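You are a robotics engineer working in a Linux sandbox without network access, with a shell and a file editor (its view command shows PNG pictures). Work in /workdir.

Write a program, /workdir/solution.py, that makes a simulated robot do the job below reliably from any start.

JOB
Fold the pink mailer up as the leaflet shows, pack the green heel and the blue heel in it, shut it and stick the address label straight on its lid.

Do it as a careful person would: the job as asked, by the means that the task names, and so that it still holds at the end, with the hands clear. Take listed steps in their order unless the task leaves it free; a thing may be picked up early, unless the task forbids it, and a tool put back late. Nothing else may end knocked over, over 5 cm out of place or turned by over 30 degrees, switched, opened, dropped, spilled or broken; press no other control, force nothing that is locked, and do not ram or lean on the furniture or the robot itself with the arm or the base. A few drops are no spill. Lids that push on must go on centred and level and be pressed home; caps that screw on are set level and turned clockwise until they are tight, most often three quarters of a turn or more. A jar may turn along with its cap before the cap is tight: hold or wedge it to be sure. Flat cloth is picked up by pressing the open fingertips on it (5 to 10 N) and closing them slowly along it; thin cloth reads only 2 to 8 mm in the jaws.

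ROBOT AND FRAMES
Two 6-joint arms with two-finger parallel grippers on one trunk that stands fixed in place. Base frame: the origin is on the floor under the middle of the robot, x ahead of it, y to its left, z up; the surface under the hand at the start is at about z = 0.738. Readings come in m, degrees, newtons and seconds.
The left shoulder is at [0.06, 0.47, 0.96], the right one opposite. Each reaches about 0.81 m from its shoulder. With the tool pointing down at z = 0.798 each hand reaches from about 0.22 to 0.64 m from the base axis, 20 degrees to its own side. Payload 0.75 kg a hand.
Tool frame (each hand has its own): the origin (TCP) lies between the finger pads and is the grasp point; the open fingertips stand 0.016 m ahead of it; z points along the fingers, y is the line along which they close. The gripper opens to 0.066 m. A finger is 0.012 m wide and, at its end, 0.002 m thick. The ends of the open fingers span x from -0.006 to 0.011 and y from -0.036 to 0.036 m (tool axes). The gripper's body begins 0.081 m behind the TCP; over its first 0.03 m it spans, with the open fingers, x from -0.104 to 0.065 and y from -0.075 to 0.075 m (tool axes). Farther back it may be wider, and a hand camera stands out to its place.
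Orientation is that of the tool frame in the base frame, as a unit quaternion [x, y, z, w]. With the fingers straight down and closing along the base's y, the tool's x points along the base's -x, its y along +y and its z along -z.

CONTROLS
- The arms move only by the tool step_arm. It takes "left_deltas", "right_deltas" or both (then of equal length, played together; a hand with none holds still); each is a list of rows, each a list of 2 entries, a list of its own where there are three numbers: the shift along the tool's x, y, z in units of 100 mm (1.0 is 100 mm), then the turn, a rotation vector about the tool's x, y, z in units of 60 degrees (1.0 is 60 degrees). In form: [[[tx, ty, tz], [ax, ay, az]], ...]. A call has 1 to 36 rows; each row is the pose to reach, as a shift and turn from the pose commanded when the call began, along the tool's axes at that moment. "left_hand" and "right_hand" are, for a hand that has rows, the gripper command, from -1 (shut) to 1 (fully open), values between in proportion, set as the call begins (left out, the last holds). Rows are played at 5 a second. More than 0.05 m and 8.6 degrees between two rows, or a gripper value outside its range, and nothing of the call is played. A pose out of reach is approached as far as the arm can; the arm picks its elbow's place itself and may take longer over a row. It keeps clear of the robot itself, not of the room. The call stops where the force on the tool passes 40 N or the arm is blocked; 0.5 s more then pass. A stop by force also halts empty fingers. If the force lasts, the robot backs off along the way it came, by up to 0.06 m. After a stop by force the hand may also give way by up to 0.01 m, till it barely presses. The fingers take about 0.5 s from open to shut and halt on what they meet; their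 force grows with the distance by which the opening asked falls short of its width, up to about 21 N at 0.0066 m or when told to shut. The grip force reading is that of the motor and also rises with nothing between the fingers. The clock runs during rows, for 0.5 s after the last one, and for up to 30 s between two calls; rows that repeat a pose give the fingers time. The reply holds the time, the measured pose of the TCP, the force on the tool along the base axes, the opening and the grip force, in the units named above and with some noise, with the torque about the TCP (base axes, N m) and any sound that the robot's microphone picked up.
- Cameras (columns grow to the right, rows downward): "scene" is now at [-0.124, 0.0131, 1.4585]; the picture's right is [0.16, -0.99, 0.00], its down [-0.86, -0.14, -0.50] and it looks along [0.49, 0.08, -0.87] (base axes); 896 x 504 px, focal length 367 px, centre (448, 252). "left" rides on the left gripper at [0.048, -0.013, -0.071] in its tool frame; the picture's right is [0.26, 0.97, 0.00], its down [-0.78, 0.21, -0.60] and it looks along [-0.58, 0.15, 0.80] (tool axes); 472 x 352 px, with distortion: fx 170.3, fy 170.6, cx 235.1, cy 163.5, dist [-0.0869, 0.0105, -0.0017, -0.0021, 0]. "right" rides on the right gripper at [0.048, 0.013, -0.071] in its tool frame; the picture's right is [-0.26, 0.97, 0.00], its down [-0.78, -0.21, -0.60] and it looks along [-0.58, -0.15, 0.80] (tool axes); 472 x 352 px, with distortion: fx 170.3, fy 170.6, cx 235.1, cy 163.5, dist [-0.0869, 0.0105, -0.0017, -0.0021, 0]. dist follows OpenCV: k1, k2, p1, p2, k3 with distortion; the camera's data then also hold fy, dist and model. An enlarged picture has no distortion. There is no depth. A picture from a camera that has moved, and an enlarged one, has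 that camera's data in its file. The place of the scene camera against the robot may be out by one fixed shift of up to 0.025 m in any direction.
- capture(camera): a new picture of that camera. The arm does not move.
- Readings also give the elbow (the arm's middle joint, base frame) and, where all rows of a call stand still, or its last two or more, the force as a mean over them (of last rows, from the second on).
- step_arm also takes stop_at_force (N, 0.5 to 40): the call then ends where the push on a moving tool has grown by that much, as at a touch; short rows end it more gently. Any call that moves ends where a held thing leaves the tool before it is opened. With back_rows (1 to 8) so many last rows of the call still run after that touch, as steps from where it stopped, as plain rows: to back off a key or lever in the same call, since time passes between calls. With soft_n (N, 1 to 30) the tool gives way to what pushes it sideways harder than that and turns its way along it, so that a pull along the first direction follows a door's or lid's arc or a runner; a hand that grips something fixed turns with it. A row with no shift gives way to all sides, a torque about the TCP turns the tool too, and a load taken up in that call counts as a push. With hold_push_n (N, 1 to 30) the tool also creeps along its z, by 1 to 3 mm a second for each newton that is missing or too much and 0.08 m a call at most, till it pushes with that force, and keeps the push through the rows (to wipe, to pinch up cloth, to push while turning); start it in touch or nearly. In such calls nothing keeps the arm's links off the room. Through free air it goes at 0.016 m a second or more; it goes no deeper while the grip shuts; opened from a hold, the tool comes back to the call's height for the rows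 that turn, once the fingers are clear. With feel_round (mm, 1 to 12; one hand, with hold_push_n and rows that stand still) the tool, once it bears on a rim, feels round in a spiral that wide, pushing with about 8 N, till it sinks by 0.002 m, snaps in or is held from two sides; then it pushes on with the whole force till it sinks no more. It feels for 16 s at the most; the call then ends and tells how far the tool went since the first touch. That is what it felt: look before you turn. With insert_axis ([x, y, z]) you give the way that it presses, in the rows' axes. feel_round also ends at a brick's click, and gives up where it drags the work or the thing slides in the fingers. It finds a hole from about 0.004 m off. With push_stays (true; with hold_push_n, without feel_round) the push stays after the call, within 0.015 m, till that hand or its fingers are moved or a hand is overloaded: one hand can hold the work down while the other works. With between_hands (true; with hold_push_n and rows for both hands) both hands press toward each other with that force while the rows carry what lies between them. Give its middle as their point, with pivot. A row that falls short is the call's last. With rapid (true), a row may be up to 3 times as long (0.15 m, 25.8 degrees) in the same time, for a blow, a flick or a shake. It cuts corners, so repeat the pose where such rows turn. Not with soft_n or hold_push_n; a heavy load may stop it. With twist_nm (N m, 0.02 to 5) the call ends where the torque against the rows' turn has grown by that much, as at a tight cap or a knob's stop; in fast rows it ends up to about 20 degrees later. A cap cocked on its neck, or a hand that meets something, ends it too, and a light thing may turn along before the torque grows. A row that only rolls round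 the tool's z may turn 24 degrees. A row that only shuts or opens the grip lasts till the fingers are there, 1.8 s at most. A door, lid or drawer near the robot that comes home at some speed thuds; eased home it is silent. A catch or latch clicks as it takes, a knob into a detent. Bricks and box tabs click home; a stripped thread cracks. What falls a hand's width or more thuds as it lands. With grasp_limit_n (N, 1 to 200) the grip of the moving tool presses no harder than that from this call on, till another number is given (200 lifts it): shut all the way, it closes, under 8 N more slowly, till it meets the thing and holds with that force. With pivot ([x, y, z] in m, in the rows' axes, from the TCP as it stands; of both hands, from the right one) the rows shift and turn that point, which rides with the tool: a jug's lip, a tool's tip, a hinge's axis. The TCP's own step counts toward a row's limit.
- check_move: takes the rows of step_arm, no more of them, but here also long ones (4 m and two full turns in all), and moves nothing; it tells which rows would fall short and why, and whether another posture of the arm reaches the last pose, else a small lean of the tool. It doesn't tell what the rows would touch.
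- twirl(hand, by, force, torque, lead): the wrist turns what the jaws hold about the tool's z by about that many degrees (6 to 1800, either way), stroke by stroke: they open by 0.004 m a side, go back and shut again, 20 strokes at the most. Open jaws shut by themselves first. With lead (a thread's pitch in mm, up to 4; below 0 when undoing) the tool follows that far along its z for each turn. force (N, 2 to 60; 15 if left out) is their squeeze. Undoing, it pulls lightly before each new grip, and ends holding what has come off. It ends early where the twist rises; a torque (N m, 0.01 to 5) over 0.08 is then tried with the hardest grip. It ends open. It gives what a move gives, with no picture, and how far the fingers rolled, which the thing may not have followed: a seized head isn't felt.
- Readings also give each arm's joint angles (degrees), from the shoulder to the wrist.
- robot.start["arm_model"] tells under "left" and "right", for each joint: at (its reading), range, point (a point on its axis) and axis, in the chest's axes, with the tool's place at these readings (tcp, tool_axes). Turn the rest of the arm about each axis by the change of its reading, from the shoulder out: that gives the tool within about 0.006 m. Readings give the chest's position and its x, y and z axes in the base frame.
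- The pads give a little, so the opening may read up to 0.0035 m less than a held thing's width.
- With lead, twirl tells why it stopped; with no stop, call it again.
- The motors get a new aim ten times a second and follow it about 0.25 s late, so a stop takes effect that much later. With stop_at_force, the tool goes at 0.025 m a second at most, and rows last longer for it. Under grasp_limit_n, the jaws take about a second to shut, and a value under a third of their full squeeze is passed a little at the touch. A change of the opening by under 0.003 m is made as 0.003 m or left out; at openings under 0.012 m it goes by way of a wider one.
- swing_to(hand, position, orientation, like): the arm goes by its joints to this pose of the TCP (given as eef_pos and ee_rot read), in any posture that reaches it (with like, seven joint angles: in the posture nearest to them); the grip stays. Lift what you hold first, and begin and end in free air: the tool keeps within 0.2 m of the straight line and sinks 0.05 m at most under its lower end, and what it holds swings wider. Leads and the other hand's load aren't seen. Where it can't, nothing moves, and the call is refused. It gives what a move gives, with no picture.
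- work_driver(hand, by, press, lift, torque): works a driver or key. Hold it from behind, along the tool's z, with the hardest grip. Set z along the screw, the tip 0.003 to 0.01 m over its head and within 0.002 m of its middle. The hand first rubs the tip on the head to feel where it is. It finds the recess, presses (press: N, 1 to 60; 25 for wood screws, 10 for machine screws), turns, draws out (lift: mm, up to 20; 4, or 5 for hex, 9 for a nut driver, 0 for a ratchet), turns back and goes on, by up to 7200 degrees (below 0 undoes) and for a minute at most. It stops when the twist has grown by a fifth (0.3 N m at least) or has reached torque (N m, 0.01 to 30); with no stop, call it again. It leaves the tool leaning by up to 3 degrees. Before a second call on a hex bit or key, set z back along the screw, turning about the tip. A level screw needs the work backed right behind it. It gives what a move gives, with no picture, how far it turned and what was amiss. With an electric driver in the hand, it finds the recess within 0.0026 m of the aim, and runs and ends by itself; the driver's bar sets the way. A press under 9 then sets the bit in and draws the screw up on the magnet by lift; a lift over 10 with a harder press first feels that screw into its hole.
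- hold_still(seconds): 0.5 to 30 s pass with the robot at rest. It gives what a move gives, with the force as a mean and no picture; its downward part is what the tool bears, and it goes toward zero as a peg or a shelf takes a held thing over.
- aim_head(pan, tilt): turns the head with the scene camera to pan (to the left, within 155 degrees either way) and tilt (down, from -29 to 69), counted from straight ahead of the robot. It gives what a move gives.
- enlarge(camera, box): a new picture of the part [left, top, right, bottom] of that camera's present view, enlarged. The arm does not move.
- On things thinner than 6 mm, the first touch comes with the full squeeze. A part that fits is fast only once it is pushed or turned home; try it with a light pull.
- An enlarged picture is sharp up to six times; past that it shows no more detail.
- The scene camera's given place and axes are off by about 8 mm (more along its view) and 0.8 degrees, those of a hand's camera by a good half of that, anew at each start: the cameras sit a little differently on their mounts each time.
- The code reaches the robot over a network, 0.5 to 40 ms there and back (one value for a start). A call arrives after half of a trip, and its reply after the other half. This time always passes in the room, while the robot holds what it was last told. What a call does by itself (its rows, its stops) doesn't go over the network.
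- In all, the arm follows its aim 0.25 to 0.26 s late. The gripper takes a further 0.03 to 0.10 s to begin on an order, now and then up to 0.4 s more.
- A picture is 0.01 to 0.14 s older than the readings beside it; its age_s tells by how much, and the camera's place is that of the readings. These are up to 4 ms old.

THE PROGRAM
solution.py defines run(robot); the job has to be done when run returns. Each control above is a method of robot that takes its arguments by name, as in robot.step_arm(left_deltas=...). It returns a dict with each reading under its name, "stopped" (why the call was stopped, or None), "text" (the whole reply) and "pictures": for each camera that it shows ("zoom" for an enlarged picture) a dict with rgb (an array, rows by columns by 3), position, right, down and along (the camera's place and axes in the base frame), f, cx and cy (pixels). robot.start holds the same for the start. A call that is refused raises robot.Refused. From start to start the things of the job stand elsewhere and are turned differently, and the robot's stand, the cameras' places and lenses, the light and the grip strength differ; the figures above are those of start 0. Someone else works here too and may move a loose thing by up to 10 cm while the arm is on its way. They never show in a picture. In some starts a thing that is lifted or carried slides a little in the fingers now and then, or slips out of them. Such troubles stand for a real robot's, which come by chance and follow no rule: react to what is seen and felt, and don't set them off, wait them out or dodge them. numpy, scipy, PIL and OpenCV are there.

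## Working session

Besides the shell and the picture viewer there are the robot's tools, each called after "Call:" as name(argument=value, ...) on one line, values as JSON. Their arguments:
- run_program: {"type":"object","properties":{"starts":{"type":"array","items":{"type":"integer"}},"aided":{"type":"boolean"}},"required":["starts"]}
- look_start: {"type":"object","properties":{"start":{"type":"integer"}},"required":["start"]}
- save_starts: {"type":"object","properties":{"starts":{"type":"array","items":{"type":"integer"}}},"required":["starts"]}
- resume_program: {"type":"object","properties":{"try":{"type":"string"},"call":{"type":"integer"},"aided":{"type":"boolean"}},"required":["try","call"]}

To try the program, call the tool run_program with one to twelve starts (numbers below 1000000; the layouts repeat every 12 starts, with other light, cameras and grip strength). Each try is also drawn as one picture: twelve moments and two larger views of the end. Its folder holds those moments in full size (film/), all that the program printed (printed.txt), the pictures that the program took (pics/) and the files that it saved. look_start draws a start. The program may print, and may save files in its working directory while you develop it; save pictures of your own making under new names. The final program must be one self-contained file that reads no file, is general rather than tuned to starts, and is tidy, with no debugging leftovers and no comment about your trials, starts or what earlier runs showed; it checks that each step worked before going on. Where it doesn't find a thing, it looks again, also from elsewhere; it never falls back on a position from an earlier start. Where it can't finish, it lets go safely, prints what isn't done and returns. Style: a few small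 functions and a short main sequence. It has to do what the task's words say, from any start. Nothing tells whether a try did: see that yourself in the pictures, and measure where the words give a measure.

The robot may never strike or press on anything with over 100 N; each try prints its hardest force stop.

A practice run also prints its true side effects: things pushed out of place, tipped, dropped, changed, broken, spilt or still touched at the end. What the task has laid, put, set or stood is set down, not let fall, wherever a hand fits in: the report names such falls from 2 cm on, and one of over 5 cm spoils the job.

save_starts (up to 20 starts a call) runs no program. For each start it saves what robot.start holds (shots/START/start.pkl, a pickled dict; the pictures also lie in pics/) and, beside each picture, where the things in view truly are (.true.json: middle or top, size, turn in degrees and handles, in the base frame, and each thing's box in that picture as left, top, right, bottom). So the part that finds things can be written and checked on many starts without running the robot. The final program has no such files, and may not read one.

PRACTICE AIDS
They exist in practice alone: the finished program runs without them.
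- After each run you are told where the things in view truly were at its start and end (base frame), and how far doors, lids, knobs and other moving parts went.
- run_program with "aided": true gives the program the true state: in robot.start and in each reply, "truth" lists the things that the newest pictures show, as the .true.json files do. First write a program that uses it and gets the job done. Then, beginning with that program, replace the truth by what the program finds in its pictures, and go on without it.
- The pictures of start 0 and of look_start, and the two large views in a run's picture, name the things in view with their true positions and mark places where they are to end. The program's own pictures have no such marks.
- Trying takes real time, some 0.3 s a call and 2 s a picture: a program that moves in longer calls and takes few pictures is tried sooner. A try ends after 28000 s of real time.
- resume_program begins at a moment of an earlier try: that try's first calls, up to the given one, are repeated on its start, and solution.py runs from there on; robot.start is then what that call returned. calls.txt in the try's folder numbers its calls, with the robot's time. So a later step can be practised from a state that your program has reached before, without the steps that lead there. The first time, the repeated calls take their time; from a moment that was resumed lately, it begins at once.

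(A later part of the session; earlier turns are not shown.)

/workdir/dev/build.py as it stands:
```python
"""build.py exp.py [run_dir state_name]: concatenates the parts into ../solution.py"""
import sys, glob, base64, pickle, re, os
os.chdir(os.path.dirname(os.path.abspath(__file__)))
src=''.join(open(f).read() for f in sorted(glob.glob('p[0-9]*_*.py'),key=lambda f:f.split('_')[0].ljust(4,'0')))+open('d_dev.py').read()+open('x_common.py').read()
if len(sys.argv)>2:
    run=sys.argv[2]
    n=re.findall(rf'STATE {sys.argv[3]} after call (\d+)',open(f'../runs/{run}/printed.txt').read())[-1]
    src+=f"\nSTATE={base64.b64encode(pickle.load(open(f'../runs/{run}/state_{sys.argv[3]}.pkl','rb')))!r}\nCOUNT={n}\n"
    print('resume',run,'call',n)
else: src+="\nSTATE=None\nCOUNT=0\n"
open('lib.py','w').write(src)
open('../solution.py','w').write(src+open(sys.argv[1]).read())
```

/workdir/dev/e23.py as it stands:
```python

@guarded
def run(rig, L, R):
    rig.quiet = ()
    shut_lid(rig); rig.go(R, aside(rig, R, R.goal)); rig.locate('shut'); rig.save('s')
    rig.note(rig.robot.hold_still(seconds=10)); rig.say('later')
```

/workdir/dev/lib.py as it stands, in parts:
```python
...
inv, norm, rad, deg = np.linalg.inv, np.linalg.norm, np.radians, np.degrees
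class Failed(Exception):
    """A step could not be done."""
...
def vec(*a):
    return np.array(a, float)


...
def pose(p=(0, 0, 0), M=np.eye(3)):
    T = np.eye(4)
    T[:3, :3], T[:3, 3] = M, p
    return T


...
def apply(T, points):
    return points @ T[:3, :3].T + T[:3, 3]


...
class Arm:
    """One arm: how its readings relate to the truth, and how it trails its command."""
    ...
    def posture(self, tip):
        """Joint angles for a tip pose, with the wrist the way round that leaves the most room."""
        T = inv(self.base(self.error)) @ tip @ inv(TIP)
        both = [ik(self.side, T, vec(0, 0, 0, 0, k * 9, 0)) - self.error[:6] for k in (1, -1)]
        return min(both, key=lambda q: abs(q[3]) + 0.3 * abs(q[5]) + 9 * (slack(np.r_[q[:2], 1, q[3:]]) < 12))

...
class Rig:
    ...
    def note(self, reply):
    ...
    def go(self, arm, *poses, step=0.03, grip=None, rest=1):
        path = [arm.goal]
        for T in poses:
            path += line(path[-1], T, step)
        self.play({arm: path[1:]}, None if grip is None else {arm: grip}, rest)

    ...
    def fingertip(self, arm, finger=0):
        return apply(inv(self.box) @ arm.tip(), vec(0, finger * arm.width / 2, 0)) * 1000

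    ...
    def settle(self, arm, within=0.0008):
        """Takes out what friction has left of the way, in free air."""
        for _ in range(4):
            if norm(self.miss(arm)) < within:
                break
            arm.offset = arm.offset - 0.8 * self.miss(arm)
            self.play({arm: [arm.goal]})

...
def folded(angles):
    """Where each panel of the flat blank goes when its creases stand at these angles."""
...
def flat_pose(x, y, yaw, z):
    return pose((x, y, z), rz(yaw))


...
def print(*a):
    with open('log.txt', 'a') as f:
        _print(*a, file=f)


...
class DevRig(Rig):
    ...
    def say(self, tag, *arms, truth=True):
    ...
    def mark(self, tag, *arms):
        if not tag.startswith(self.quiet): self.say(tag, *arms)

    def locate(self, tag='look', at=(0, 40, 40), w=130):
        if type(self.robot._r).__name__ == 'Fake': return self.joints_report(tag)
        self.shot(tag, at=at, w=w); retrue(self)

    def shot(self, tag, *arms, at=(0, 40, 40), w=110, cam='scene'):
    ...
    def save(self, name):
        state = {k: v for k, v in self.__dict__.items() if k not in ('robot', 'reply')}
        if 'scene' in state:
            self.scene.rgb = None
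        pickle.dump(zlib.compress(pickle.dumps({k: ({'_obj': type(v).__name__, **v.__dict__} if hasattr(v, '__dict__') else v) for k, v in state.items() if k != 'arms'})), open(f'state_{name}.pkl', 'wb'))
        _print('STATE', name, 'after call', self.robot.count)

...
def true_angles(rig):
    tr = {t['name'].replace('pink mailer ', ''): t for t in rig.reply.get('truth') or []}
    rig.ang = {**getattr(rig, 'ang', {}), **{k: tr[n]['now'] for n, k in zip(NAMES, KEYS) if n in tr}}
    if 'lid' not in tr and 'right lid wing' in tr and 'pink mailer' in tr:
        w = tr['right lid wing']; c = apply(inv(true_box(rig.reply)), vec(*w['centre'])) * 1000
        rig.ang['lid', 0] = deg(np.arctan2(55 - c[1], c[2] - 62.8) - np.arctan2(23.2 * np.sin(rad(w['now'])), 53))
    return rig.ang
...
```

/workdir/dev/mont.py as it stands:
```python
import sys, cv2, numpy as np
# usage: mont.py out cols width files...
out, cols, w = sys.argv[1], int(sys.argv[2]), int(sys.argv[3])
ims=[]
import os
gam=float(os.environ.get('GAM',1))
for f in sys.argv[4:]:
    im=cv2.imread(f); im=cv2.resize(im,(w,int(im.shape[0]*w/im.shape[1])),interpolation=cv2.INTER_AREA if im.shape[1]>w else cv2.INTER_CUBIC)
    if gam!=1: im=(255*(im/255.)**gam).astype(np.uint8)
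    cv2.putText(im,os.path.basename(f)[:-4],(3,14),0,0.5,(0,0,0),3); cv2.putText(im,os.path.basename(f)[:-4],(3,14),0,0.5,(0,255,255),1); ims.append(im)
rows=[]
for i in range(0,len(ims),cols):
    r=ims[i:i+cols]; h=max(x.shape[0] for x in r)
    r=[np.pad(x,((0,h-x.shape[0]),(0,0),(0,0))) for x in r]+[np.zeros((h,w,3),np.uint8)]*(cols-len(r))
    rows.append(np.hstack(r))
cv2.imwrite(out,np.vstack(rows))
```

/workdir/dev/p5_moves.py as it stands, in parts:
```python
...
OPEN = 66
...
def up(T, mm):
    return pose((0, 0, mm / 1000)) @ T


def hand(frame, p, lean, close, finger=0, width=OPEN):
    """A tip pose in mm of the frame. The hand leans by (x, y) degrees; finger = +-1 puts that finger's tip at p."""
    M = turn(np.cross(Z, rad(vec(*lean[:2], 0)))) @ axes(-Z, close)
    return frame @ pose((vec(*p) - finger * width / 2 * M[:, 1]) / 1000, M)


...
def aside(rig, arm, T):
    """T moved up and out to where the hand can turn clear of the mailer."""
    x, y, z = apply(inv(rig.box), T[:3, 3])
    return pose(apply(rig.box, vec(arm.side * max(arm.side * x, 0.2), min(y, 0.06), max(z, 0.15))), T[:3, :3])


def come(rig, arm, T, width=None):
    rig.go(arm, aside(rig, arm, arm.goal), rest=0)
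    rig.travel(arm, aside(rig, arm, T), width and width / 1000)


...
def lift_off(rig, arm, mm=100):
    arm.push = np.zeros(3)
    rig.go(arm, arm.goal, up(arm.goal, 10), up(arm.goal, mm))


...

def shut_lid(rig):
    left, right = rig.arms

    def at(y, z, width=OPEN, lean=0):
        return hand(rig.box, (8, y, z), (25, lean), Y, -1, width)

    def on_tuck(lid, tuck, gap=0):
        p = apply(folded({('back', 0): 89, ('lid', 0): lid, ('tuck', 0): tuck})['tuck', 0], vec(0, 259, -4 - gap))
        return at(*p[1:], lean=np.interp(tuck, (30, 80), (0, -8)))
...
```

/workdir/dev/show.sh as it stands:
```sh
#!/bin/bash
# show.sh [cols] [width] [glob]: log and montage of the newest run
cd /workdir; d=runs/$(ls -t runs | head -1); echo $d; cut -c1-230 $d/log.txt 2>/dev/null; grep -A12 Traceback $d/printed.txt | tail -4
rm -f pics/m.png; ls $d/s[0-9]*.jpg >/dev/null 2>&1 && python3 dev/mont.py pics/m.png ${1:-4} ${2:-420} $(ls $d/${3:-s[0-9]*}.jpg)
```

Call:
resume_program(try="062_start3", call=404, aided=true)

```text
start 3: the program ran to its end; ended at 774 s after 31 calls; force stops 0; side effects: sp box front is still touched; sp box lid is still touched; sp box flap is still touched; sp box right side is still touched; picture: runs/063_start3/film.png
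truly, at the start (base frame, m): pink mailer middle [0.337, 0.037, 0.745], turned -104.0 degrees; green heel middle [0.36, 0.385, 0.753], turned -7.0 degrees; pink mailer inside top [0.341, 0.036, 0.747], turned -104.0 degrees; blue heel middle [0.531, 0.244, 0.753], turned 15.0 degrees; address label middle [0.428, -0.192, 0.819], turned -121.0 degrees; pink mailer right outer wall middle [0.308, -0.078, 0.745], turned to -0.0 degrees (shut 90.0, open 0.0); pink mailer right back ear middle [0.391, -0.089, 0.745], turned to 0.0 degrees (shut 90.0, open 0.0); pink mailer right wall top middle [0.3, -0.111, 0.745], turned to 0.0 degrees (shut 90.0, open 0.0); pink mailer back wall middle [0.419, 0.016, 0.745], turned to -0.0 degrees (shut 90.0, open 0.0); pink mailer right inner wall middle [0.292, -0.143, 0.745], turned to 0.0 degrees (shut 90.0, open 0.0); pink mailer right front ear middle [0.23, -0.048, 0.745], turned to -0.0 degrees (shut 90.0, open 0.0); pink mailer right lid wing middle [0.476, -0.101, 0.745], turned to 0.0 degrees (shut 90.0, open 0.0); pink mailer front wall middle [0.256, 0.058, 0.745], turned to 0.0 degrees (shut 90.0, open 0.0); pink mailer lid middle [0.5, -0.004, 0.745], turned to -0.0 degrees (shut 90.0, open 0.0); label feeder middle [0.469, -0.217, 0.781], turned -121.0 degrees; pink mailer left back ear middle [0.445, 0.122, 0.745], turned to 0.0 degrees (shut 90.0, open 0.0)
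truly, at the end (base frame, m): pink mailer middle [0.238, -0.055, 0.801], turned -94.0 degrees; green heel middle [0.222, -0.084, 0.811], turned 176.0 degrees; pink mailer inside top [0.242, -0.055, 0.803], turned -94.0 degrees; blue heel middle [0.228, -0.024, 0.812], turned 176.0 degrees; address label middle [0.428, -0.192, 0.819], turned -121.0 degrees; pink mailer lid middle [0.282, -0.06, 0.918], turned to 0.5 degrees (shut 90.0, open 0.0); pink mailer tuck flap middle [0.276, -0.06, 0.943], turned to 172.0 degrees (shut 90.0, open 0.0); pink mailer right lid wing middle [0.257, -0.149, 0.915], turned to 53.1 degrees (shut 90.0, open 0.0); pink mailer back wall middle [0.29, -0.059, 0.835], turned to 90.8 degrees (shut 90.0, open 0.0); pink mailer right wall top middle [0.227, -0.14, 0.861], turned to 87.8 degrees (shut 90.0, open 0.0); pink mailer left lid wing middle [0.272, 0.032, 0.918], turned to 52.6 degrees (shut 90.0, open 0.0); pink mailer right back ear middle [0.259, -0.142, 0.831], turned to 89.5 degrees (shut 90.0, open 0.0); pink mailer right inner wall middle [0.23, -0.136, 0.831], turned to 91.5 degrees (shut 90.0, open 0.0); pink mailer right outer wall middle [0.229, -0.143, 0.83], turned to 89.8 degrees (shut 90.0, open 0.0); pink mailer left wall top middle [0.241, 0.029, 0.863], turned to 86.9 degrees (shut 90.0, open 0.0); pink mailer right front ear middle [0.2, -0.138, 0.827], turned to 89.5 degrees (shut 90.0, open 0.0)
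truly, parts that move: pink mailer right outer wall turns from 90 (shut) to 0 (open) degrees: -0 at the start, -0 to 89.9 on the way, 89.8 at the end; pink mailer right back ear turns from 90 (shut) to 0 (open) degrees: 0 at the start, 0 to 89.5 on the way, 89.5 at the end; pink mailer right wall top turns from 90 (shut) to 0 (open) degrees: 0 at the start, 0 to 89.3 on the way, 87.8 at the end; pink mailer back wall turns from 90 (shut) to 0 (open) degrees: -0 at the start, -0 to 91.3 on the way, 90.8 at the end; pink mailer right inner wall turns from 90 (shut) to 0 (open) degrees: 0 at the start, 0 to 91.5 on the way, 91.5 at the end; pink mailer right front ear turns from 90 (shut) to 0 (open) degrees: -0 at the start, -0 to 89.5 on the way, 89.5 at the end; pink mailer right lid wing turns from 90 (shut) to 0 (open) degrees: 0 at the start, 0 to 96.3 on the way, 53.1 at the end; pink mailer front wall turns from 90 (shut) to 0 (open) degrees: 0 at the start, 0 to 89.9 on the way, 89.9 at the end
STATE s after call 434
```

```bash
cd /workdir; dev/show.sh 4 420
```

```text
runs/063_start3
tuck (4,281,9) | r (1,-85,137) m(-1,1,4) F(-6,0,2) w0.0 g23.2 | L46 T34 lt87 | off -1.8 -0.0 -0.7
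tuck (4,284,5) | r (3,-82,106) m(1,5,-1) F(-7,0,1) w0.0 g23.1 | L46 T64 lt87 | off -0.9 0.6 0.3
tuck (4,285,2) | r (3,-69,83) m(1,8,1) F(-1,-1,4) w0.0 g23.4 | L47 T89 lt87 | off -0.9 0.6 0.3
tuck (0,285,-6) | r (1,-36,72) m(0,6,4) F(9,-7,4) w0.0 g23.3 | L45 T127 lt87 | off -0.8 2.0 2.0
tuck (4,311,-5) | r (8,-107,112) m(2,0,-3) F(-4,1,-2) w0.0 g23.3 | L44 T64 lt87 | off -0.5 1.9 2.4
prebent | L44 T64 lt87 | off -0.5 1.9 2.4
tuck (8,261,-1) | r (10,-25,120) m(2,3,-1) F(-1,1,3) w65.5 g0.1 | L45 T75 lt87 | off -0.6 1.9 2.3
tuck (7,261,-1) | r (11,-20,107) m(2,5,-2) F(-3,-1,3) w65.8 g0.3 | L48 T91 lt87 | off -0.4 1.0 2.6
tuck (7,259,1) | r (10,4,102) m(1,10,4) F(9,-6,2) w66.0 g0.8 | L46 T123 lt87 | off -0.1 1.1 2.6
bent | L46 T123 lt87 | off -0.1 1.1 2.6
close | r (12,8,80) m(4,12,-1) F(10,-5,4) w66.0 g1.1 | L46 T131 | off 0.3 1.1 3.1
close | r (11,2,80) m(3,13,2) F(-8,7,4) w66.0 g1.3 | L46 T130 | off -0.3 -4.1 2.8
close | r (9,-8,80) m(1,10,7) F(-8,6,5) w66.0 g1.4 | L46 T130 | off -2.0 -13.3 2.6
close | r (9,-9,79) m(1,13,11) F(-2,5,14) w66.0 g1.1 | L51 T130 | off -1.9 -13.5 2.7
tucked | L51 T130 | off -1.9 -13.5 2.7
tips | r (0,-30,103) m(-8,12,32) F(-2,4,8) w12.2 g26.4 | L15 T172 lt87 lw53 rw53 | off -8.6 -67.0 -0.1
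shut | r (0,-30,103) m(-8,12,38) F(5,1,25) w11.7 g31.2 | L15 T172 lt87 lw53 rw53 | off -8.6 -67.0 -0.1
up | r (8,-40,162) m(0,2,-3) F(-2,2,-4) w9.7 g24.8 | L9 T172 lt87 lw53 rw53 | off 0.4 -95.0 -0.4 t7
shut | T172 lt87 lw53 rw53 | off 188.0 -78.5 0.4 t4
later | T172 lt87 lw53 rw53 | off 0.2 -1.2 0.3 t4
```

View /workdir/pics/m.png

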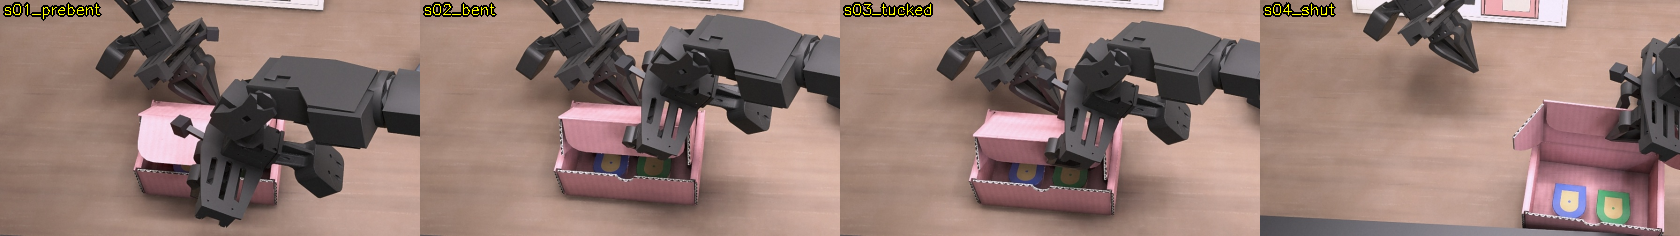

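```bash
cd /workdir/dev
python3 - <<'E'
s=open('p5_moves.py').read()
i=s.index("def shut_lid(rig):")
s=s[:i]+'''def over_lid(rig, y, z, lean=0, width=0):
    """The right hand with its front fingertip at (y, z), near the box's middle."""
    return hand(rig.box, (6, y, z), (25, lean), Y, -1, width)


def bend_tuck(rig, lid, tuck):
    """Pushes the tuck flap's edge toward the lid's hinge with the side of the shut fingers."""
    arm = rig.right

    def at(lid, tuck, gap=0):
        _, y, z = apply(folded({('back', 0): 90, ('lid', 0): lid, ('tuck', 0): tuck})['tuck', 0], vec(0, 274, 0))
        return over_lid(rig, y, z, np.interp(tuck, (30, 110), (12, -10))) @ pose(vec(0, -8.5 - 0.9 * gap, 15 - 0.4 * gap) / 1000)
    come(rig, arm, at(lid, tuck, 35), 1e-6)
    rig.go(arm, at(lid, tuck, 35), at(lid, tuck, 10))
    arm.push = rig.box[:3, :3] @ vec(0, 2.5, -2)
    rig.go(arm, at(lid, tuck), at(lid, tuck + 20), at(48, 60), at(48, 80), at(47, 100), at(45, 120), step=0.007)
    rig.mark('tuck', arm)
    arm.push = np.zeros(3)
    rig.go(arm, at(47, 100), at(47, 70), at(47, 60, 25), step=0.01)
    rig.go(arm, up(arm.goal, 50))


def shut_lid(rig):
    left, right = rig.arms
    stop = hand(rig.box, (0, 59, 45), (-35, 24), -Y)
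    come(rig, left, stop, 1e-6)
    rig.go(left, pose(0.02 * rig.box[:3, 1]) @ up(stop, 80), pose(0.02 * rig.box[:3, 1]) @ stop, stop)
    bend_tuck(rig, rig.ang['lid', 0], rig.ang['tuck', 0])
    rig.go(right, over_lid(rig, -58, 165, 0, 50), grip=0.05)
    rig.save('r')
    for push, way in (((1, -2), [(-58, 128, 0), (-50, 108, 0)]), ((2, -2), [(-37, 100, 3)]), ((1, -4), [(-43, 84, -5)]), ((0, -5), [(-49, 69, -15)]), ((0, -8), [(-54, 68, 0), (-56, 67, 5)])):
        right.push = rig.box[:3, 1:3] @ push
        rig.go(right, *[over_lid(rig, *p, 50) for p in way], step=0.006)
        rig.mark('close', right)
    rig.shot('tucked')
    lift_off(rig, right, 70)
    rig.shot('free', right)
    if true_angles(rig)['lid', 0] < 70 and right.force.any(): raise Failed('lid')
    rig.go(right, over_lid(rig, -38, 125), grip=0)
    right.push = -14 * Z
    rig.go(right, over_lid(rig, -40, 65), step=0.006, rest=3)
    rig.mark('shut', right)
    lift_off(rig, right)
    rig.mark('up', right)
    rig.go(left, pose(0.02 * rig.box[:3, 1]) @ stop, pose(0.02 * rig.box[:3, 1]) @ up(stop, 80))
'''
open('p5_moves.py','w').write(s)
E
python3 build.py e23.py 062_start3 q; python3 dry.py 10
```

```text
resume 062_start3 call 404
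# shut l q3>77 |q4|<94 q5 56..90 q6 80..146 q2<47
# shut r q3>52 |q4|<31 q5 39..62 q6 131..171 q2<52
STATE r after call 414
STATE s after call 427
dry ok, s 46.8
```

Call:
resume_program(try="062_start3", call=404, aided=true)

```text
start 3: the program ran to its end; ended at 751 s after 20 calls; force stops 0; side effects: none; picture: runs/064_start3/film.png
truly, at the start (base frame, m): pink mailer middle [0.337, 0.037, 0.745], turned -104.0 degrees; green heel middle [0.36, 0.385, 0.753], turned -7.0 degrees; pink mailer inside top [0.341, 0.036, 0.747], turned -104.0 degrees; blue heel middle [0.531, 0.244, 0.753], turned 15.0 degrees; address label middle [0.428, -0.192, 0.819], turned -121.0 degrees; pink mailer right outer wall middle [0.308, -0.078, 0.745], turned to -0.0 degrees (shut 90.0, open 0.0); pink mailer right back ear middle [0.391, -0.089, 0.745], turned to 0.0 degrees (shut 90.0, open 0.0); pink mailer right wall top middle [0.3, -0.111, 0.745], turned to 0.0 degrees (shut 90.0, open 0.0); pink mailer back wall middle [0.419, 0.016, 0.745], turned to -0.0 degrees (shut 90.0, open 0.0); pink mailer right inner wall middle [0.292, -0.143, 0.745], turned to 0.0 degrees (shut 90.0, open 0.0); pink mailer right front ear middle [0.23, -0.048, 0.745], turned to -0.0 degrees (shut 90.0, open 0.0); pink mailer right lid wing middle [0.476, -0.101, 0.745], turned to 0.0 degrees (shut 90.0, open 0.0); pink mailer front wall middle [0.256, 0.058, 0.745], turned to 0.0 degrees (shut 90.0, open 0.0); pink mailer lid middle [0.5, -0.004, 0.745], turned to -0.0 degrees (shut 90.0, open 0.0); label feeder middle [0.469, -0.217, 0.781], turned -121.0 degrees; pink mailer left back ear middle [0.445, 0.122, 0.745], turned to 0.0 degrees (shut 90.0,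 open 0.0)
truly, at the end (base frame, m): pink mailer middle [0.336, 0.128, 0.745], turned -93.0 degrees; green heel middle [0.324, 0.101, 0.756], turned 177.0 degrees; blue heel middle [0.328, 0.159, 0.756], turned 178.0 degrees; address label middle [0.428, -0.192, 0.819], turned -121.0 degrees; pink mailer back wall middle [0.389, 0.124, 0.776], turned to 91.3 degrees (shut 90.0, open 0.0); pink mailer lid middle [0.342, 0.127, 0.831], turned to 61.1 degrees (shut 90.0, open 0.0); pink mailer tuck flap middle [0.271, 0.131, 0.846], turned to 47.8 degrees (shut 90.0, open 0.0); pink mailer left lid wing middle [0.336, 0.205, 0.811], turned to 88.3 degrees (shut 90.0, open 0.0); pink mailer left wall top middle [0.341, 0.213, 0.807], turned to 87.1 degrees (shut 90.0, open 0.0); pink mailer left inner wall middle [0.341, 0.209, 0.777], turned to 92.3 degrees (shut 90.0, open 0.0); pink mailer right lid wing middle [0.327, 0.05, 0.811], turned to 88.3 degrees (shut 90.0, open 0.0); pink mailer left outer wall middle [0.341, 0.216, 0.776], turned to 89.5 degrees (shut 90.0, open 0.0); pink mailer right wall top middle [0.331, 0.042, 0.806], turned to 88.3 degrees (shut 90.0, open 0.0); pink mailer right inner wall middle [0.331, 0.046, 0.777], turned to 91.1 degrees (shut 90.0, open 0.0); pink mailer right outer wall middle [0.331, 0.039, 0.776], turned to 89.5 degrees (shut 90.0, open 0.0); pink mailer front wall middle [0.282, 0.131, 0.775], turned to 90.1 degrees (shut 90.0, open 0.0)
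truly, parts that move: pink mailer right outer wall turns from 90 (shut) to 0 (open) degrees: -0 at the start, -0 to 89.6 on the way, 89.5 at the end; pink mailer right back ear turns from 90 (shut) to 0 (open) degrees: 0 at the start, 0 to 0 on the way, 0 at the end; pink mailer right wall top turns from 90 (shut) to 0 (open) degrees: 0 at the start, 0 to 88.3 on the way, 88.3 at the end; pink mailer back wall turns from 90 (shut) to 0 (open) degrees: -0 at the start, -0 to 91.3 on the way, 91.3 at the end; pink mailer right inner wall turns from 90 (shut) to 0 (open) degrees: 0 at the start, 0 to 91.1 on the way, 91.1 at the end; pink mailer right front ear turns from 90 (shut) to 0 (open) degrees: -0 at the start, -0 to 89.5 on the way, 89.5 at the end; pink mailer right lid wing turns from 90 (shut) to 0 (open) degrees: 0 at the start, 0 to 88.9 on the way, 88.3 at the end; pink mailer front wall turns from 90 (shut) to 0 (open) degrees: 0 at the start, 0 to 90.1 on the way, 90.1 at the end
STATE r after call 414
```

```bash
cd /workdir; dev/show.sh 4 420
```

```text
runs/064_start3
tuck | r (-2,-44,71) m(-1,-3,1) F(10,-6,4) w0.0 g23.4 | L48 T112 lt87 | off -3.0 4.3 1.2
close | r (6,-26,110) m(0,-1,2) F(0,-2,4) w49.9 g0.4 | L52 T76 lt87 | off -3.1 2.8 1.2
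close | r (4,-16,102) m(-2,-4,4) F(10,-8,4) w50.4 g1.8 | L53 T98 lt87 | off -3.6 3.6 1.5
close | r (5,-18,94) m(-2,0,8) F(-8,2,4) w50.4 g1.9 | L59 T102 lt87 | off -2.9 3.8 2.0
close | r (4,-21,92) m(-3,4,16) F(-8,5,7) w50.8 g3.9 | L59 T101 lt87 | off -2.9 3.8 2.0
   ! stopped in row 5 (right hand): the held thing left the tool; the commanded pose is now the measured one
close | r (5,-29,73) m(-1,2,8) F(8,-3,1) w49.7 g0.0 | L85 T48 lt87 | off -2.0 1.9 1.7
tucked | L85 T48 lt87 | off -2.0 1.9 1.7
free | r (4,-29,152) m(-1,2,17) F(1,-1,-3) w49.7 g0.0 | L61 T48 lt87 | off -2.3 1.8 1.8
FAILED lid
failed | l (3,62,53) m(3,3,8) F(3,7,-3) w0.0 g24.7 | r (4,-29,152) m(-1,2,17) F(1,-1,-3) w49.7 g0.0 | L61 T48 lt87 | off -2.3 1.8 1.8
```

View /workdir/pics/m.png

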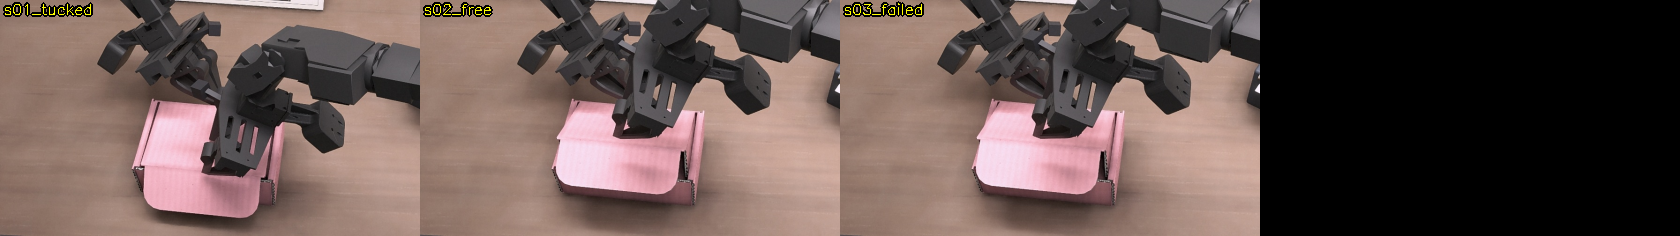

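```bash
cd /workdir/dev; cat > t5.py <<'E'
from lib import *
from builtins import print
A=Arm('left');B=Arm('right')
W=flat_pose(.34,.12,-np.pi/2,.738)
for arm,out in ((A,0),(A,-12),(B,25)):
  for close in (Y,-Y):
    print(arm.name,out,close[1],[deg(arm.posture(hand(W,(0,-20,z),(out,l),close))).round()[2:].tolist() for z,l in ((160,0),(100,-12),(75,-32))])
E
python3 t5.py
```

```text
left 0 1.0 [[91.0, -0.0, 69.0, -36.0], [103.0, -13.0, 50.0, -23.0], [113.0, -48.0, 41.0, 14.0]]
left 0 -1.0 [[93.0, -0.0, 68.0, 143.0], [104.0, -13.0, 50.0, 156.0], [114.0, -48.0, 41.0, -166.0]]
left -12 1.0 [[101.0, 9.0, 56.0, -45.0], [112.0, -5.0, 35.0, -31.0], [122.0, -62.0, 26.0, 28.0]]
left -12 -1.0 [[102.0, 9.0, 56.0, 134.0], [114.0, -5.0, 34.0, 148.0], [123.0, -63.0, 26.0, -150.0]]
right 25 1.0 [[48.0, 13.0, 63.0, 149.0], [63.0, -1.0, 43.0, 157.0], [72.0, -43.0, 34.0, -166.0]]
right 25 -1.0 [[44.0, 12.0, 65.0, -30.0], [60.0, -2.0, 45.0, -22.0], [70.0, -42.0, 35.0, 13.0]]
```

```bash
cd /workdir/dev
python3 - <<'E'
s=open('p5_moves.py').read()
i=s.index("def over_lid(rig")
s=s[:i]+'''def bend_tuck(rig, lid, tuck):
    """Pushes the tuck flap's edge toward the lid's hinge, with the other hand behind the box."""
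    left, right = rig.arms

    def at(lid, tuck, gap=0):
        p = apply(folded({('back', 0): 90, ('lid', 0): lid, ('tuck', 0): tuck})['tuck', 0], vec(6, 274, 0))
        return hand(rig.box, p, (25, np.interp(tuck, (30, 110), (12, -10))), Y) @ pose(vec(0, -8.5 - 0.9 * gap, 15 - 0.4 * gap) / 1000)
    stop = [hand(rig.box, (0, y, z), (-35, 24), -Y) for y, z in ((79, 125), (79, 45), (59, 45))]
    come(rig, left, stop[0], 1e-6)
    rig.go(left, *stop)
    come(rig, right, at(lid, tuck, 35), 1e-6)
    rig.go(right, at(lid, tuck, 35), at(lid, tuck, 10))
    right.push = rig.box[:3, :3] @ vec(0, 3.5, -2)
    rig.go(right, at(lid, tuck), at(lid, tuck + 20), at(48, 60), at(48, 80), at(47, 100), at(45, 122), step=0.007)
    rig.mark('tuck', right)
    right.push = np.zeros(3)
    rig.go(right, at(47, 100), at(47, 70), at(47, 60, 25), step=0.01)
    rig.go(right, up(right.goal, 50), aside(rig, right, up(right.goal, 50)))
    rig.go(left, *stop[::-1], aside(rig, left, stop[0]))


def shut_lid(rig):
    """Straddles the lid's front edge, squeezes the tuck flap under and lowers it behind the front wall."""
    arm = rig.left

    def at(y, z, lean, width):
        return hand(rig.box, (0, y, z), (0, lean), Y, -1, width)
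    come(rig, arm, at(-60, 170, 0, OPEN), OPEN)
    rig.go(arm, at(-60, 170, 0, OPEN), at(-60, 130, 0, OPEN))
    for *place, push in ((-54, 106, 0, OPEN, 2), (-44, 100, -4, 52, 3), (-30, 99, -12, 36, 3), (-36, 81, -22, 36, 5), (-40, 69, -26, 36, 5),
                         (-52, 68, -12, 52, 6), (-57, 67, 3, 52, 10)):
        arm.push = -push * Z
        rig.go(arm, at(*place), step=0.006, grip=place[-1] / 1000)
        rig.mark('close', arm)
    rig.shot('tucked')
    lift_off(rig, arm, 70)
    rig.shot('free', arm)
    if true_angles(rig)['lid', 0] < 70 and arm.force.any(): raise Failed('lid')
    rig.go(arm, at(-38, 125, 0, 0), grip=0)
    arm.push = -16 * Z
    rig.go(arm, at(-42, 64, 0, 0), step=0.008, rest=3)
    rig.mark('shut', arm)
    lift_off(rig, arm)
    rig.mark('up', arm)
'''
open('p5_moves.py','w').write(s)
E
cat > e23.py <<'E'

@guarded
def run(rig, L, R):
    rig.quiet = ()
    bend_tuck(rig, rig.ang['lid', 0], rig.ang['tuck', 0]); rig.locate('bent'); rig.save('r')
    shut_lid(rig); rig.go(L, aside(rig, L, L.goal)); rig.locate('shut'); rig.save('s')
    rig.note(rig.robot.hold_still(seconds=10)); rig.say('later')
E
python3 build.py e23.py 062_start3 q; python3 dry.py 10
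```

```text
resume 062_start3 call 404
# bent l q3>77 |q4|<94 q5 56..90 q6 80..146 q2<47
# bent r q3>53 |q4|<31 q5 39..62 q6 131..171 q2<48
# shut l q3>93 |q4|<36 q5 40..90 q6 -66..80 q2<27
STATE r after call 414
STATE s after call 432
dry ok, s 61.0
```

Call:
resume_program(try="062_start3", call=404, aided=true)

```text
start 3: the program ran to its end; ended at 766 s after 26 calls; force stops 0; side effects: none; picture: runs/065_start3/film.png
truly, at the start (base frame, m): pink mailer middle [0.337, 0.037, 0.745], turned -104.0 degrees; green heel middle [0.36, 0.385, 0.753], turned -7.0 degrees; pink mailer inside top [0.341, 0.036, 0.747], turned -104.0 degrees; blue heel middle [0.531, 0.244, 0.753], turned 15.0 degrees; address label middle [0.428, -0.192, 0.819], turned -121.0 degrees; pink mailer right outer wall middle [0.308, -0.078, 0.745], turned to -0.0 degrees (shut 90.0, open 0.0); pink mailer right back ear middle [0.391, -0.089, 0.745], turned to 0.0 degrees (shut 90.0, open 0.0); pink mailer right wall top middle [0.3, -0.111, 0.745], turned to 0.0 degrees (shut 90.0, open 0.0); pink mailer back wall middle [0.419, 0.016, 0.745], turned to -0.0 degrees (shut 90.0, open 0.0); pink mailer right inner wall middle [0.292, -0.143, 0.745], turned to 0.0 degrees (shut 90.0, open 0.0); pink mailer right front ear middle [0.23, -0.048, 0.745], turned to -0.0 degrees (shut 90.0, open 0.0); pink mailer right lid wing middle [0.476, -0.101, 0.745], turned to 0.0 degrees (shut 90.0, open 0.0); pink mailer front wall middle [0.256, 0.058, 0.745], turned to 0.0 degrees (shut 90.0, open 0.0); pink mailer lid middle [0.5, -0.004, 0.745], turned to -0.0 degrees (shut 90.0, open 0.0); label feeder middle [0.469, -0.217, 0.781], turned -121.0 degrees;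 pink mailer left back ear middle [0.445, 0.122, 0.745], turned to 0.0 degrees (shut 90.0, open 0.0)
truly, at the end (base frame, m): pink mailer middle [0.36, 0.126, 0.745], turned -93.0 degrees; green heel middle [0.348, 0.099, 0.756], turned 177.0 degrees; pink mailer inside top [0.364, 0.126, 0.747], turned -93.0 degrees; blue heel middle [0.351, 0.158, 0.756], turned 179.0 degrees; address label middle [0.428, -0.192, 0.819], turned -121.0 degrees; pink mailer tuck flap middle [0.294, 0.13, 0.845], turned to 44.9 degrees (shut 90.0, open 0.0); pink mailer lid middle [0.366, 0.126, 0.83], turned to 61.8 degrees (shut 90.0, open 0.0); pink mailer front wall middle [0.307, 0.129, 0.775], turned to 90.5 degrees (shut 90.0, open 0.0); pink mailer right lid wing middle [0.351, 0.049, 0.81], turned to 88.3 degrees (shut 90.0, open 0.0); pink mailer left lid wing middle [0.36, 0.204, 0.81], turned to 88.3 degrees (shut 90.0, open 0.0); pink mailer right wall top middle [0.355, 0.041, 0.806], turned to 88.3 degrees (shut 90.0, open 0.0); pink mailer left wall top middle [0.365, 0.211, 0.807], turned to 87.1 degrees (shut 90.0, open 0.0); pink mailer right front ear middle [0.325, 0.043, 0.774], turned to 89.5 degrees (shut 90.0, open 0.0); pink mailer left front ear middle [0.335, 0.213, 0.774], turned to 89.5 degrees (shut 90.0, open 0.0); pink mailer right inner wall middle [0.355, 0.045, 0.777], turned to 91.1 degrees (shut 90.0, open 0.0); pink mailer left inner wall middle [0.365, 0.207, 0.777], turned to 92.3 degrees (shut 90.0, open 0.0)
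truly, parts that move: pink mailer right outer wall turns from 90 (shut) to 0 (open) degrees: -0 at the start, -0 to 89.5 on the way, 89.5 at the end; pink mailer right back ear turns from 90 (shut) to 0 (open) degrees: 0 at the start, 0 to 0 on the way, 0 at the end; pink mailer right wall top turns from 90 (shut) to 0 (open) degrees: 0 at the start, 0 to 88.3 on the way, 88.3 at the end; pink mailer back wall turns from 90 (shut) to 0 (open) degrees: -0 at the start, -0 to 91.3 on the way, 91 at the end; pink mailer right inner wall turns from 90 (shut) to 0 (open) degrees: 0 at the start, 0 to 91.1 on the way, 91.1 at the end; pink mailer right front ear turns from 90 (shut) to 0 (open) degrees: -0 at the start, -0 to 89.5 on the way, 89.5 at the end; pink mailer right lid wing turns from 90 (shut) to 0 (open) degrees: 0 at the start, 0 to 88.9 on the way, 88.3 at the end; pink mailer front wall turns from 90 (shut) to 0 (open) degrees: 0 at the start, 0 to 90.5 on the way, 90.5 at the end
STATE r after call 415
```

```bash
cd /workdir; dev/show.sh 4 420
```

```text
runs/065_start3
tuck | r (-2,-40,71) m(-1,0,2) F(10,-7,4) w0.0 g23.5 | L48 T115 lt87 | off -3.1 5.8 1.9
bent | L49 T58 lt87 | off -2.9 3.8 1.9
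close | l (-1,-21,105) m(-1,0,-1) F(1,0,4) w65.8 g0.6 | L52 T79 lt87 | off 0.0 0.0 0.1
close | l (1,-19,101) m(1,0,-1) F(5,5,1) w52.0 g0.4 | L56 T79 lt87 | off 1.4 11.1 0.1
close | l (1,-13,101) m(1,-1,-1) F(6,3,0) w36.1 g0.3 | L60 T78 lt87 | off 1.7 22.1 0.2
close | l (-1,-20,87) m(-1,-1,0) F(4,3,0) w36.1 g0.1 | L68 T74 lt87 | off 0.7 23.0 0.2
close | l (-1,-24,75) m(-1,0,-2) F(1,2,4) w36.3 g1.6 | L76 T67 lt87 | off 0.7 23.0 0.2
close | l (0,-28,72) m(0,-1,-1) F(-4,-4,3) w52.4 g0.1 | L79 T58 lt87 | off 0.7 22.5 0.1
close | l (0,-29,69) m(0,2,3) F(-7,-6,12) w52.0 g0.1 | L86 T42 lt87 | off 0.7 22.5 0.1
tucked | L86 T42 lt87 | off 0.7 22.5 0.1
free | l (-1,-30,135) m(-1,1,0) F(-1,0,-4) w52.4 g0.0 | L62 T45 lt87 | off 0.7 22.0 0.2
FAILED lid
failed | l (-1,-30,135) m(-1,1,0) F(-1,0,-4) w52.4 g0.0 | r (200,-116,167) m(1,1,0) F(-5,3,0) w0.0 g23.4 | L62 T45 lt87 | off 0.7 22.0 0.2
```

View /workdir/pics/m.png

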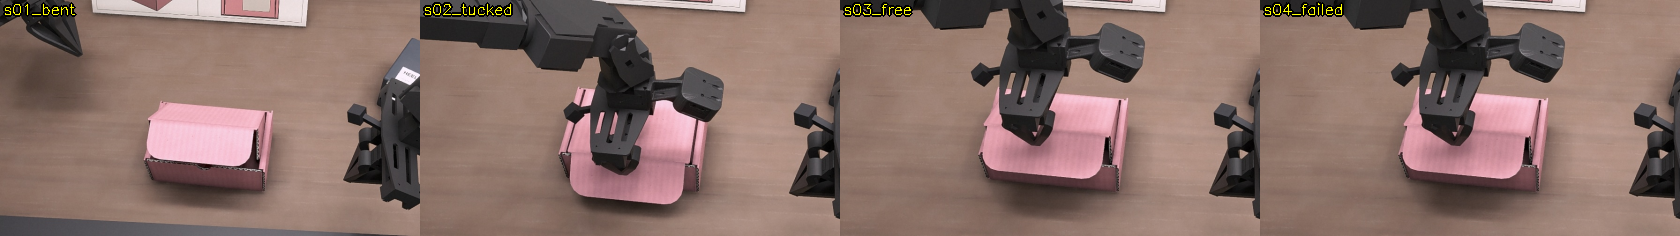

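```bash
cd /workdir/dev
python3 - <<'E'
s=open('p5_moves.py').read()
i=s.index("def bend_tuck(rig")
s=s[:i]+'''def bend_tuck(rig, lid, tuck):
    """Pushes the tuck flap's edge toward the lid's hinge with the side of the shut fingers."""
    arm = rig.right

    def at(lid, tuck, gap=0):
        p = apply(folded({('back', 0): 90, ('lid', 0): lid, ('tuck', 0): tuck})['tuck', 0], vec(6, 274, 0))
        return hand(rig.box, p, (25, np.interp(tuck, (30, 110), (12, -10))), Y) @ pose(vec(0, -8.5 - 0.9 * gap, 15 - 0.4 * gap) / 1000)
    come(rig, arm, at(lid, tuck, 35), 1e-6)
    rig.go(arm, at(lid, tuck, 35), at(lid, tuck, 10))
    arm.push = rig.box[:3, :3] @ vec(0, 4, -2)
    rig.go(arm, at(lid, tuck), at(lid, tuck + 20), at(48, 60), at(48, 80), at(47, 100), at(45, 124), step=0.007)
    rig.mark('tuck', *rig.arms)
    arm.push = np.zeros(3)
    rig.go(arm, at(47, 100), at(47, 70), at(47, 60, 25), step=0.01)
    rig.go(arm, up(arm.goal, 50))


def tuck_in(rig):
    """Rolls the tuck flap under with the front finger while the rear one brings the lid down."""
    arm = rig.right

    def at(y, z, lean):
        return hand(rig.box, (6, y + rig.fingertip(rig.left)[1] - 58.3, z), (25, lean), Y, -1, 50)
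    rig.go(arm, at(-62, 165, 0), grip=0.05)
    arm.push = rig.box[:3, :3] @ vec(0, 3, -2)
    rig.go(arm, at(-63, 126, -4), at(-54, 106, -8), at(-33, 99, -12), step=0.008)
    rig.mark('rolled', *rig.arms)
    rig.go(arm, at(-33, 99, -12))
    rig.settle(arm, 0.003)
    rig.mark('settled', *rig.arms)
    arm.push[2] = -5
    for place in ((-35, 82, -12), (-41, 69, -12)):
        rig.go(arm, at(*place), step=0.005)
        rig.mark('close', *rig.arms)
    arm.push, arm.offset = -10 * Z, np.zeros(3)
    rig.go(arm, at(-52, 68, -4), at(-57, 67, 5), step=0.005)
    rig.mark('close', arm)
    rig.shot('tucked')
    lift_off(rig, arm, 70)


def shut_lid(rig):
    left, right = rig.arms
    stop = [hand(rig.box, (0, y, z), (-35, 24), -Y) for y, z in ((79, 125), (79, 45), (59, 45))]
    come(rig, left, stop[0], 1e-6)
    rig.go(left, *stop)
    bend_tuck(rig, rig.ang['lid', 0], rig.ang['tuck', 0])
    rig.save('r')
    tuck_in(rig)
    rig.shot('free', right)
    if true_angles(rig)['lid', 0] < 70 and right.force.any(): raise Failed('lid')
    rig.go(right, hand(rig.box, (6, -36, 125), (25, 0), Y), grip=0)
    right.push = -16 * Z
    rig.go(right, up(right.goal, -60), step=0.008, rest=3)
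    rig.mark('shut', right)
    lift_off(rig, right)
    rig.mark('up', right)
    rig.go(left, *stop[::-1], aside(rig, left, stop[0]))
'''
open('p5_moves.py','w').write(s)
E
cat > e23.py <<'E'

@guarded
def run(rig, L, R):
    rig.quiet = ()
    shut_lid(rig); rig.go(R, aside(rig, R, R.goal)); rig.locate('shut'); rig.save('s')
    rig.note(rig.robot.hold_still(seconds=10)); rig.say('later')
E
python3 build.py e23.py 062_start3 q; python3 dry.py 10
```

```text
resume 062_start3 call 404
# shut l q3>77 |q4|<94 q5 56..90 q6 80..146 q2<47
# shut r q3>53 |q4|<31 q5 40..62 q6 131..170 q2<52
STATE r after call 413
STATE s after call 427
dry ok, s 48.2
```

Call:
resume_program(try="062_start3", call=404, aided=true)

```text
start 3: the program ran to its end; ended at 753 s after 21 calls; force stops 0; side effects: none; picture: runs/066_start3/film.png
truly, at the start (base frame, m): pink mailer middle [0.337, 0.037, 0.745], turned -104.0 degrees; green heel middle [0.36, 0.385, 0.753], turned -7.0 degrees; pink mailer inside top [0.341, 0.036, 0.747], turned -104.0 degrees; blue heel middle [0.531, 0.244, 0.753], turned 15.0 degrees; address label middle [0.428, -0.192, 0.819], turned -121.0 degrees; pink mailer right outer wall middle [0.308, -0.078, 0.745], turned to -0.0 degrees (shut 90.0, open 0.0); pink mailer right back ear middle [0.391, -0.089, 0.745], turned to 0.0 degrees (shut 90.0, open 0.0); pink mailer right wall top middle [0.3, -0.111, 0.745], turned to 0.0 degrees (shut 90.0, open 0.0); pink mailer back wall middle [0.419, 0.016, 0.745], turned to -0.0 degrees (shut 90.0, open 0.0); pink mailer right inner wall middle [0.292, -0.143, 0.745], turned to 0.0 degrees (shut 90.0, open 0.0); pink mailer right front ear middle [0.23, -0.048, 0.745], turned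 to -0.0 degrees (shut 90.0, open 0.0); pink mailer right lid wing middle [0.476, -0.101, 0.745], turned to 0.0 degrees (shut 90.0, open 0.0); pink mailer front wall middle [0.256, 0.058, 0.745], turned to 0.0 degrees (shut 90.0, open 0.0); pink mailer lid middle [0.5, -0.004, 0.745], turned to -0.0 degrees (shut 90.0, open 0.0); label feeder middle [0.469, -0.217, 0.781], turned -121.0 degrees; pink mailer left back ear middle [0.445, 0.122, 0.745], turned to 0.0 degrees (shut 90.0, open 0.0)
truly, at the end (base frame, m): pink mailer middle [0.337, 0.135, 0.745], turned -94.0 degrees; green heel middle [0.323, 0.107, 0.756], turned 177.0 degrees; pink mailer inside top [0.341, 0.134, 0.747], turned -94.0 degrees; blue heel middle [0.328, 0.166, 0.756], turned 177.0 degrees; address label middle [0.428, -0.192, 0.819], turned -121.0 degrees; pink mailer back wall middle [0.39, 0.131, 0.776], turned to 91.3 degrees (shut 90.0, open 0.0); pink mailer lid middle [0.34, 0.134, 0.824], turned to 68.7 degrees (shut 90.0, open 0.0); pink mailer tuck flap middle [0.288, 0.138, 0.815], turned to 104.2 degrees (shut 90.0, open 0.0); pink mailer left lid wing middle [0.338, 0.212, 0.803], turned to 88.5 degrees (shut 90.0, open 0.0); pink mailer right lid wing middle [0.326, 0.058, 0.803], turned to 88.5 degrees (shut 90.0, open 0.0); pink mailer left wall top middle [0.343, 0.22, 0.807], turned to 87.1 degrees (shut 90.0, open 0.0); pink mailer right wall top middle [0.33, 0.05, 0.806], turned to 88.3 degrees (shut 90.0, open 0.0); pink mailer left inner wall middle [0.343, 0.216, 0.777], turned to 92.3 degrees (shut 90.0, open 0.0); pink mailer right inner wall middle [0.331, 0.054, 0.777], turned to 91.1 degrees (shut 90.0, open 0.0); pink mailer left outer wall middle [0.343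, 0.223, 0.776], turned to 89.5 degrees (shut 90.0, open 0.0); pink mailer right outer wall middle [0.33, 0.046, 0.776], turned to 89.5 degrees (shut 90.0, open 0.0)
truly, parts that move: pink mailer right outer wall turns from 90 (shut) to 0 (open) degrees: -0 at the start, -0 to 89.5 on the way, 89.5 at the end; pink mailer right back ear turns from 90 (shut) to 0 (open) degrees: 0 at the start, 0 to 0 on the way, 0 at the end; pink mailer right wall top turns from 90 (shut) to 0 (open) degrees: 0 at the start, 0 to 88.3 on the way, 88.3 at the end; pink mailer back wall turns from 90 (shut) to 0 (open) degrees: -0 at the start, -0 to 91.3 on the way, 91.3 at the end; pink mailer right inner wall turns from 90 (shut) to 0 (open) degrees: 0 at the start, 0 to 91.1 on the way, 91.1 at the end; pink mailer right front ear turns from 90 (shut) to 0 (open) degrees: -0 at the start, -0 to 89.5 on the way, 89.5 at the end; pink mailer right lid wing turns from 90 (shut) to 0 (open) degrees: 0 at the start, 0 to 88.5 on the way, 88.5 at the end; pink mailer front wall turns from 90 (shut) to 0 (open) degrees: 0 at the start, 0 to 89.9 on the way, 89.9 at the end
STATE r after call 413
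```

```bash
cd /workdir; dev/show.sh 4 420
```

```text
runs/066_start3
tuck | l (-3,63,45) m(-3,4,0) F(1,9,-2) w0.0 g25.1 | r (-2,-37,72) m(-1,0,2) F(10,-7,4) w0.0 g23.5 | L47 T120 lt87 | off -3.1 5.8 2.0
rolled | l (-2,62,45) m(-2,3,0) F(1,9,-3) w0.0 g25.3 | r (5,-4,107) m(-2,1,3) F(5,-5,3) w50.1 g1.7 | L49 T120 lt87 | off -3.9 3.9 1.7
settled | l (-1,62,45) m(-1,3,0) F(2,7,-3) w0.0 g25.2 | r (9,-5,102) m(2,0,-2) F(-7,0,0) w49.9 g0.6 | L49 T120 lt87 | off -3.4 4.1 2.2
close | l (-1,62,45) m(-1,3,0) F(2,8,1) w0.0 g25.0 | r (9,-5,88) m(2,2,1) F(3,-3,8) w50.6 g2.5 | L54 T123 | off -3.3 4.4 2.2
close | l (-1,62,45) m(-1,3,0) F(3,8,0) w0.0 g24.8 | r (8,-8,79) m(1,5,5) F(1,-2,12) w50.6 g3.4 | L66 T125 | off -3.3 4.4 2.2
close | r (3,-17,83) m(-2,11,18) F(12,-3,16) w54.1 g13.6 | L70 T107 | off -8.9 3.3 1.0
tucked | L70 T107 | off -8.9 3.3 1.0
   ! stopped in row 5 (right hand): the held thing left the tool; the commanded pose is now the measured one
free | r (4,-23,153) m(-1,5,18) F(-3,2,-1) w49.7 g0.0 | L69 T104 lt87 | off -9.8 1.9 0.9
FAILED lid
failed | l (2,63,54) m(2,4,9) F(2,6,-3) w0.0 g24.4 | r (4,-23,153) m(-1,5,18) F(-3,2,-1) w49.7 g0.0 | L69 T104 lt87 | off -9.8 1.9 0.9
```

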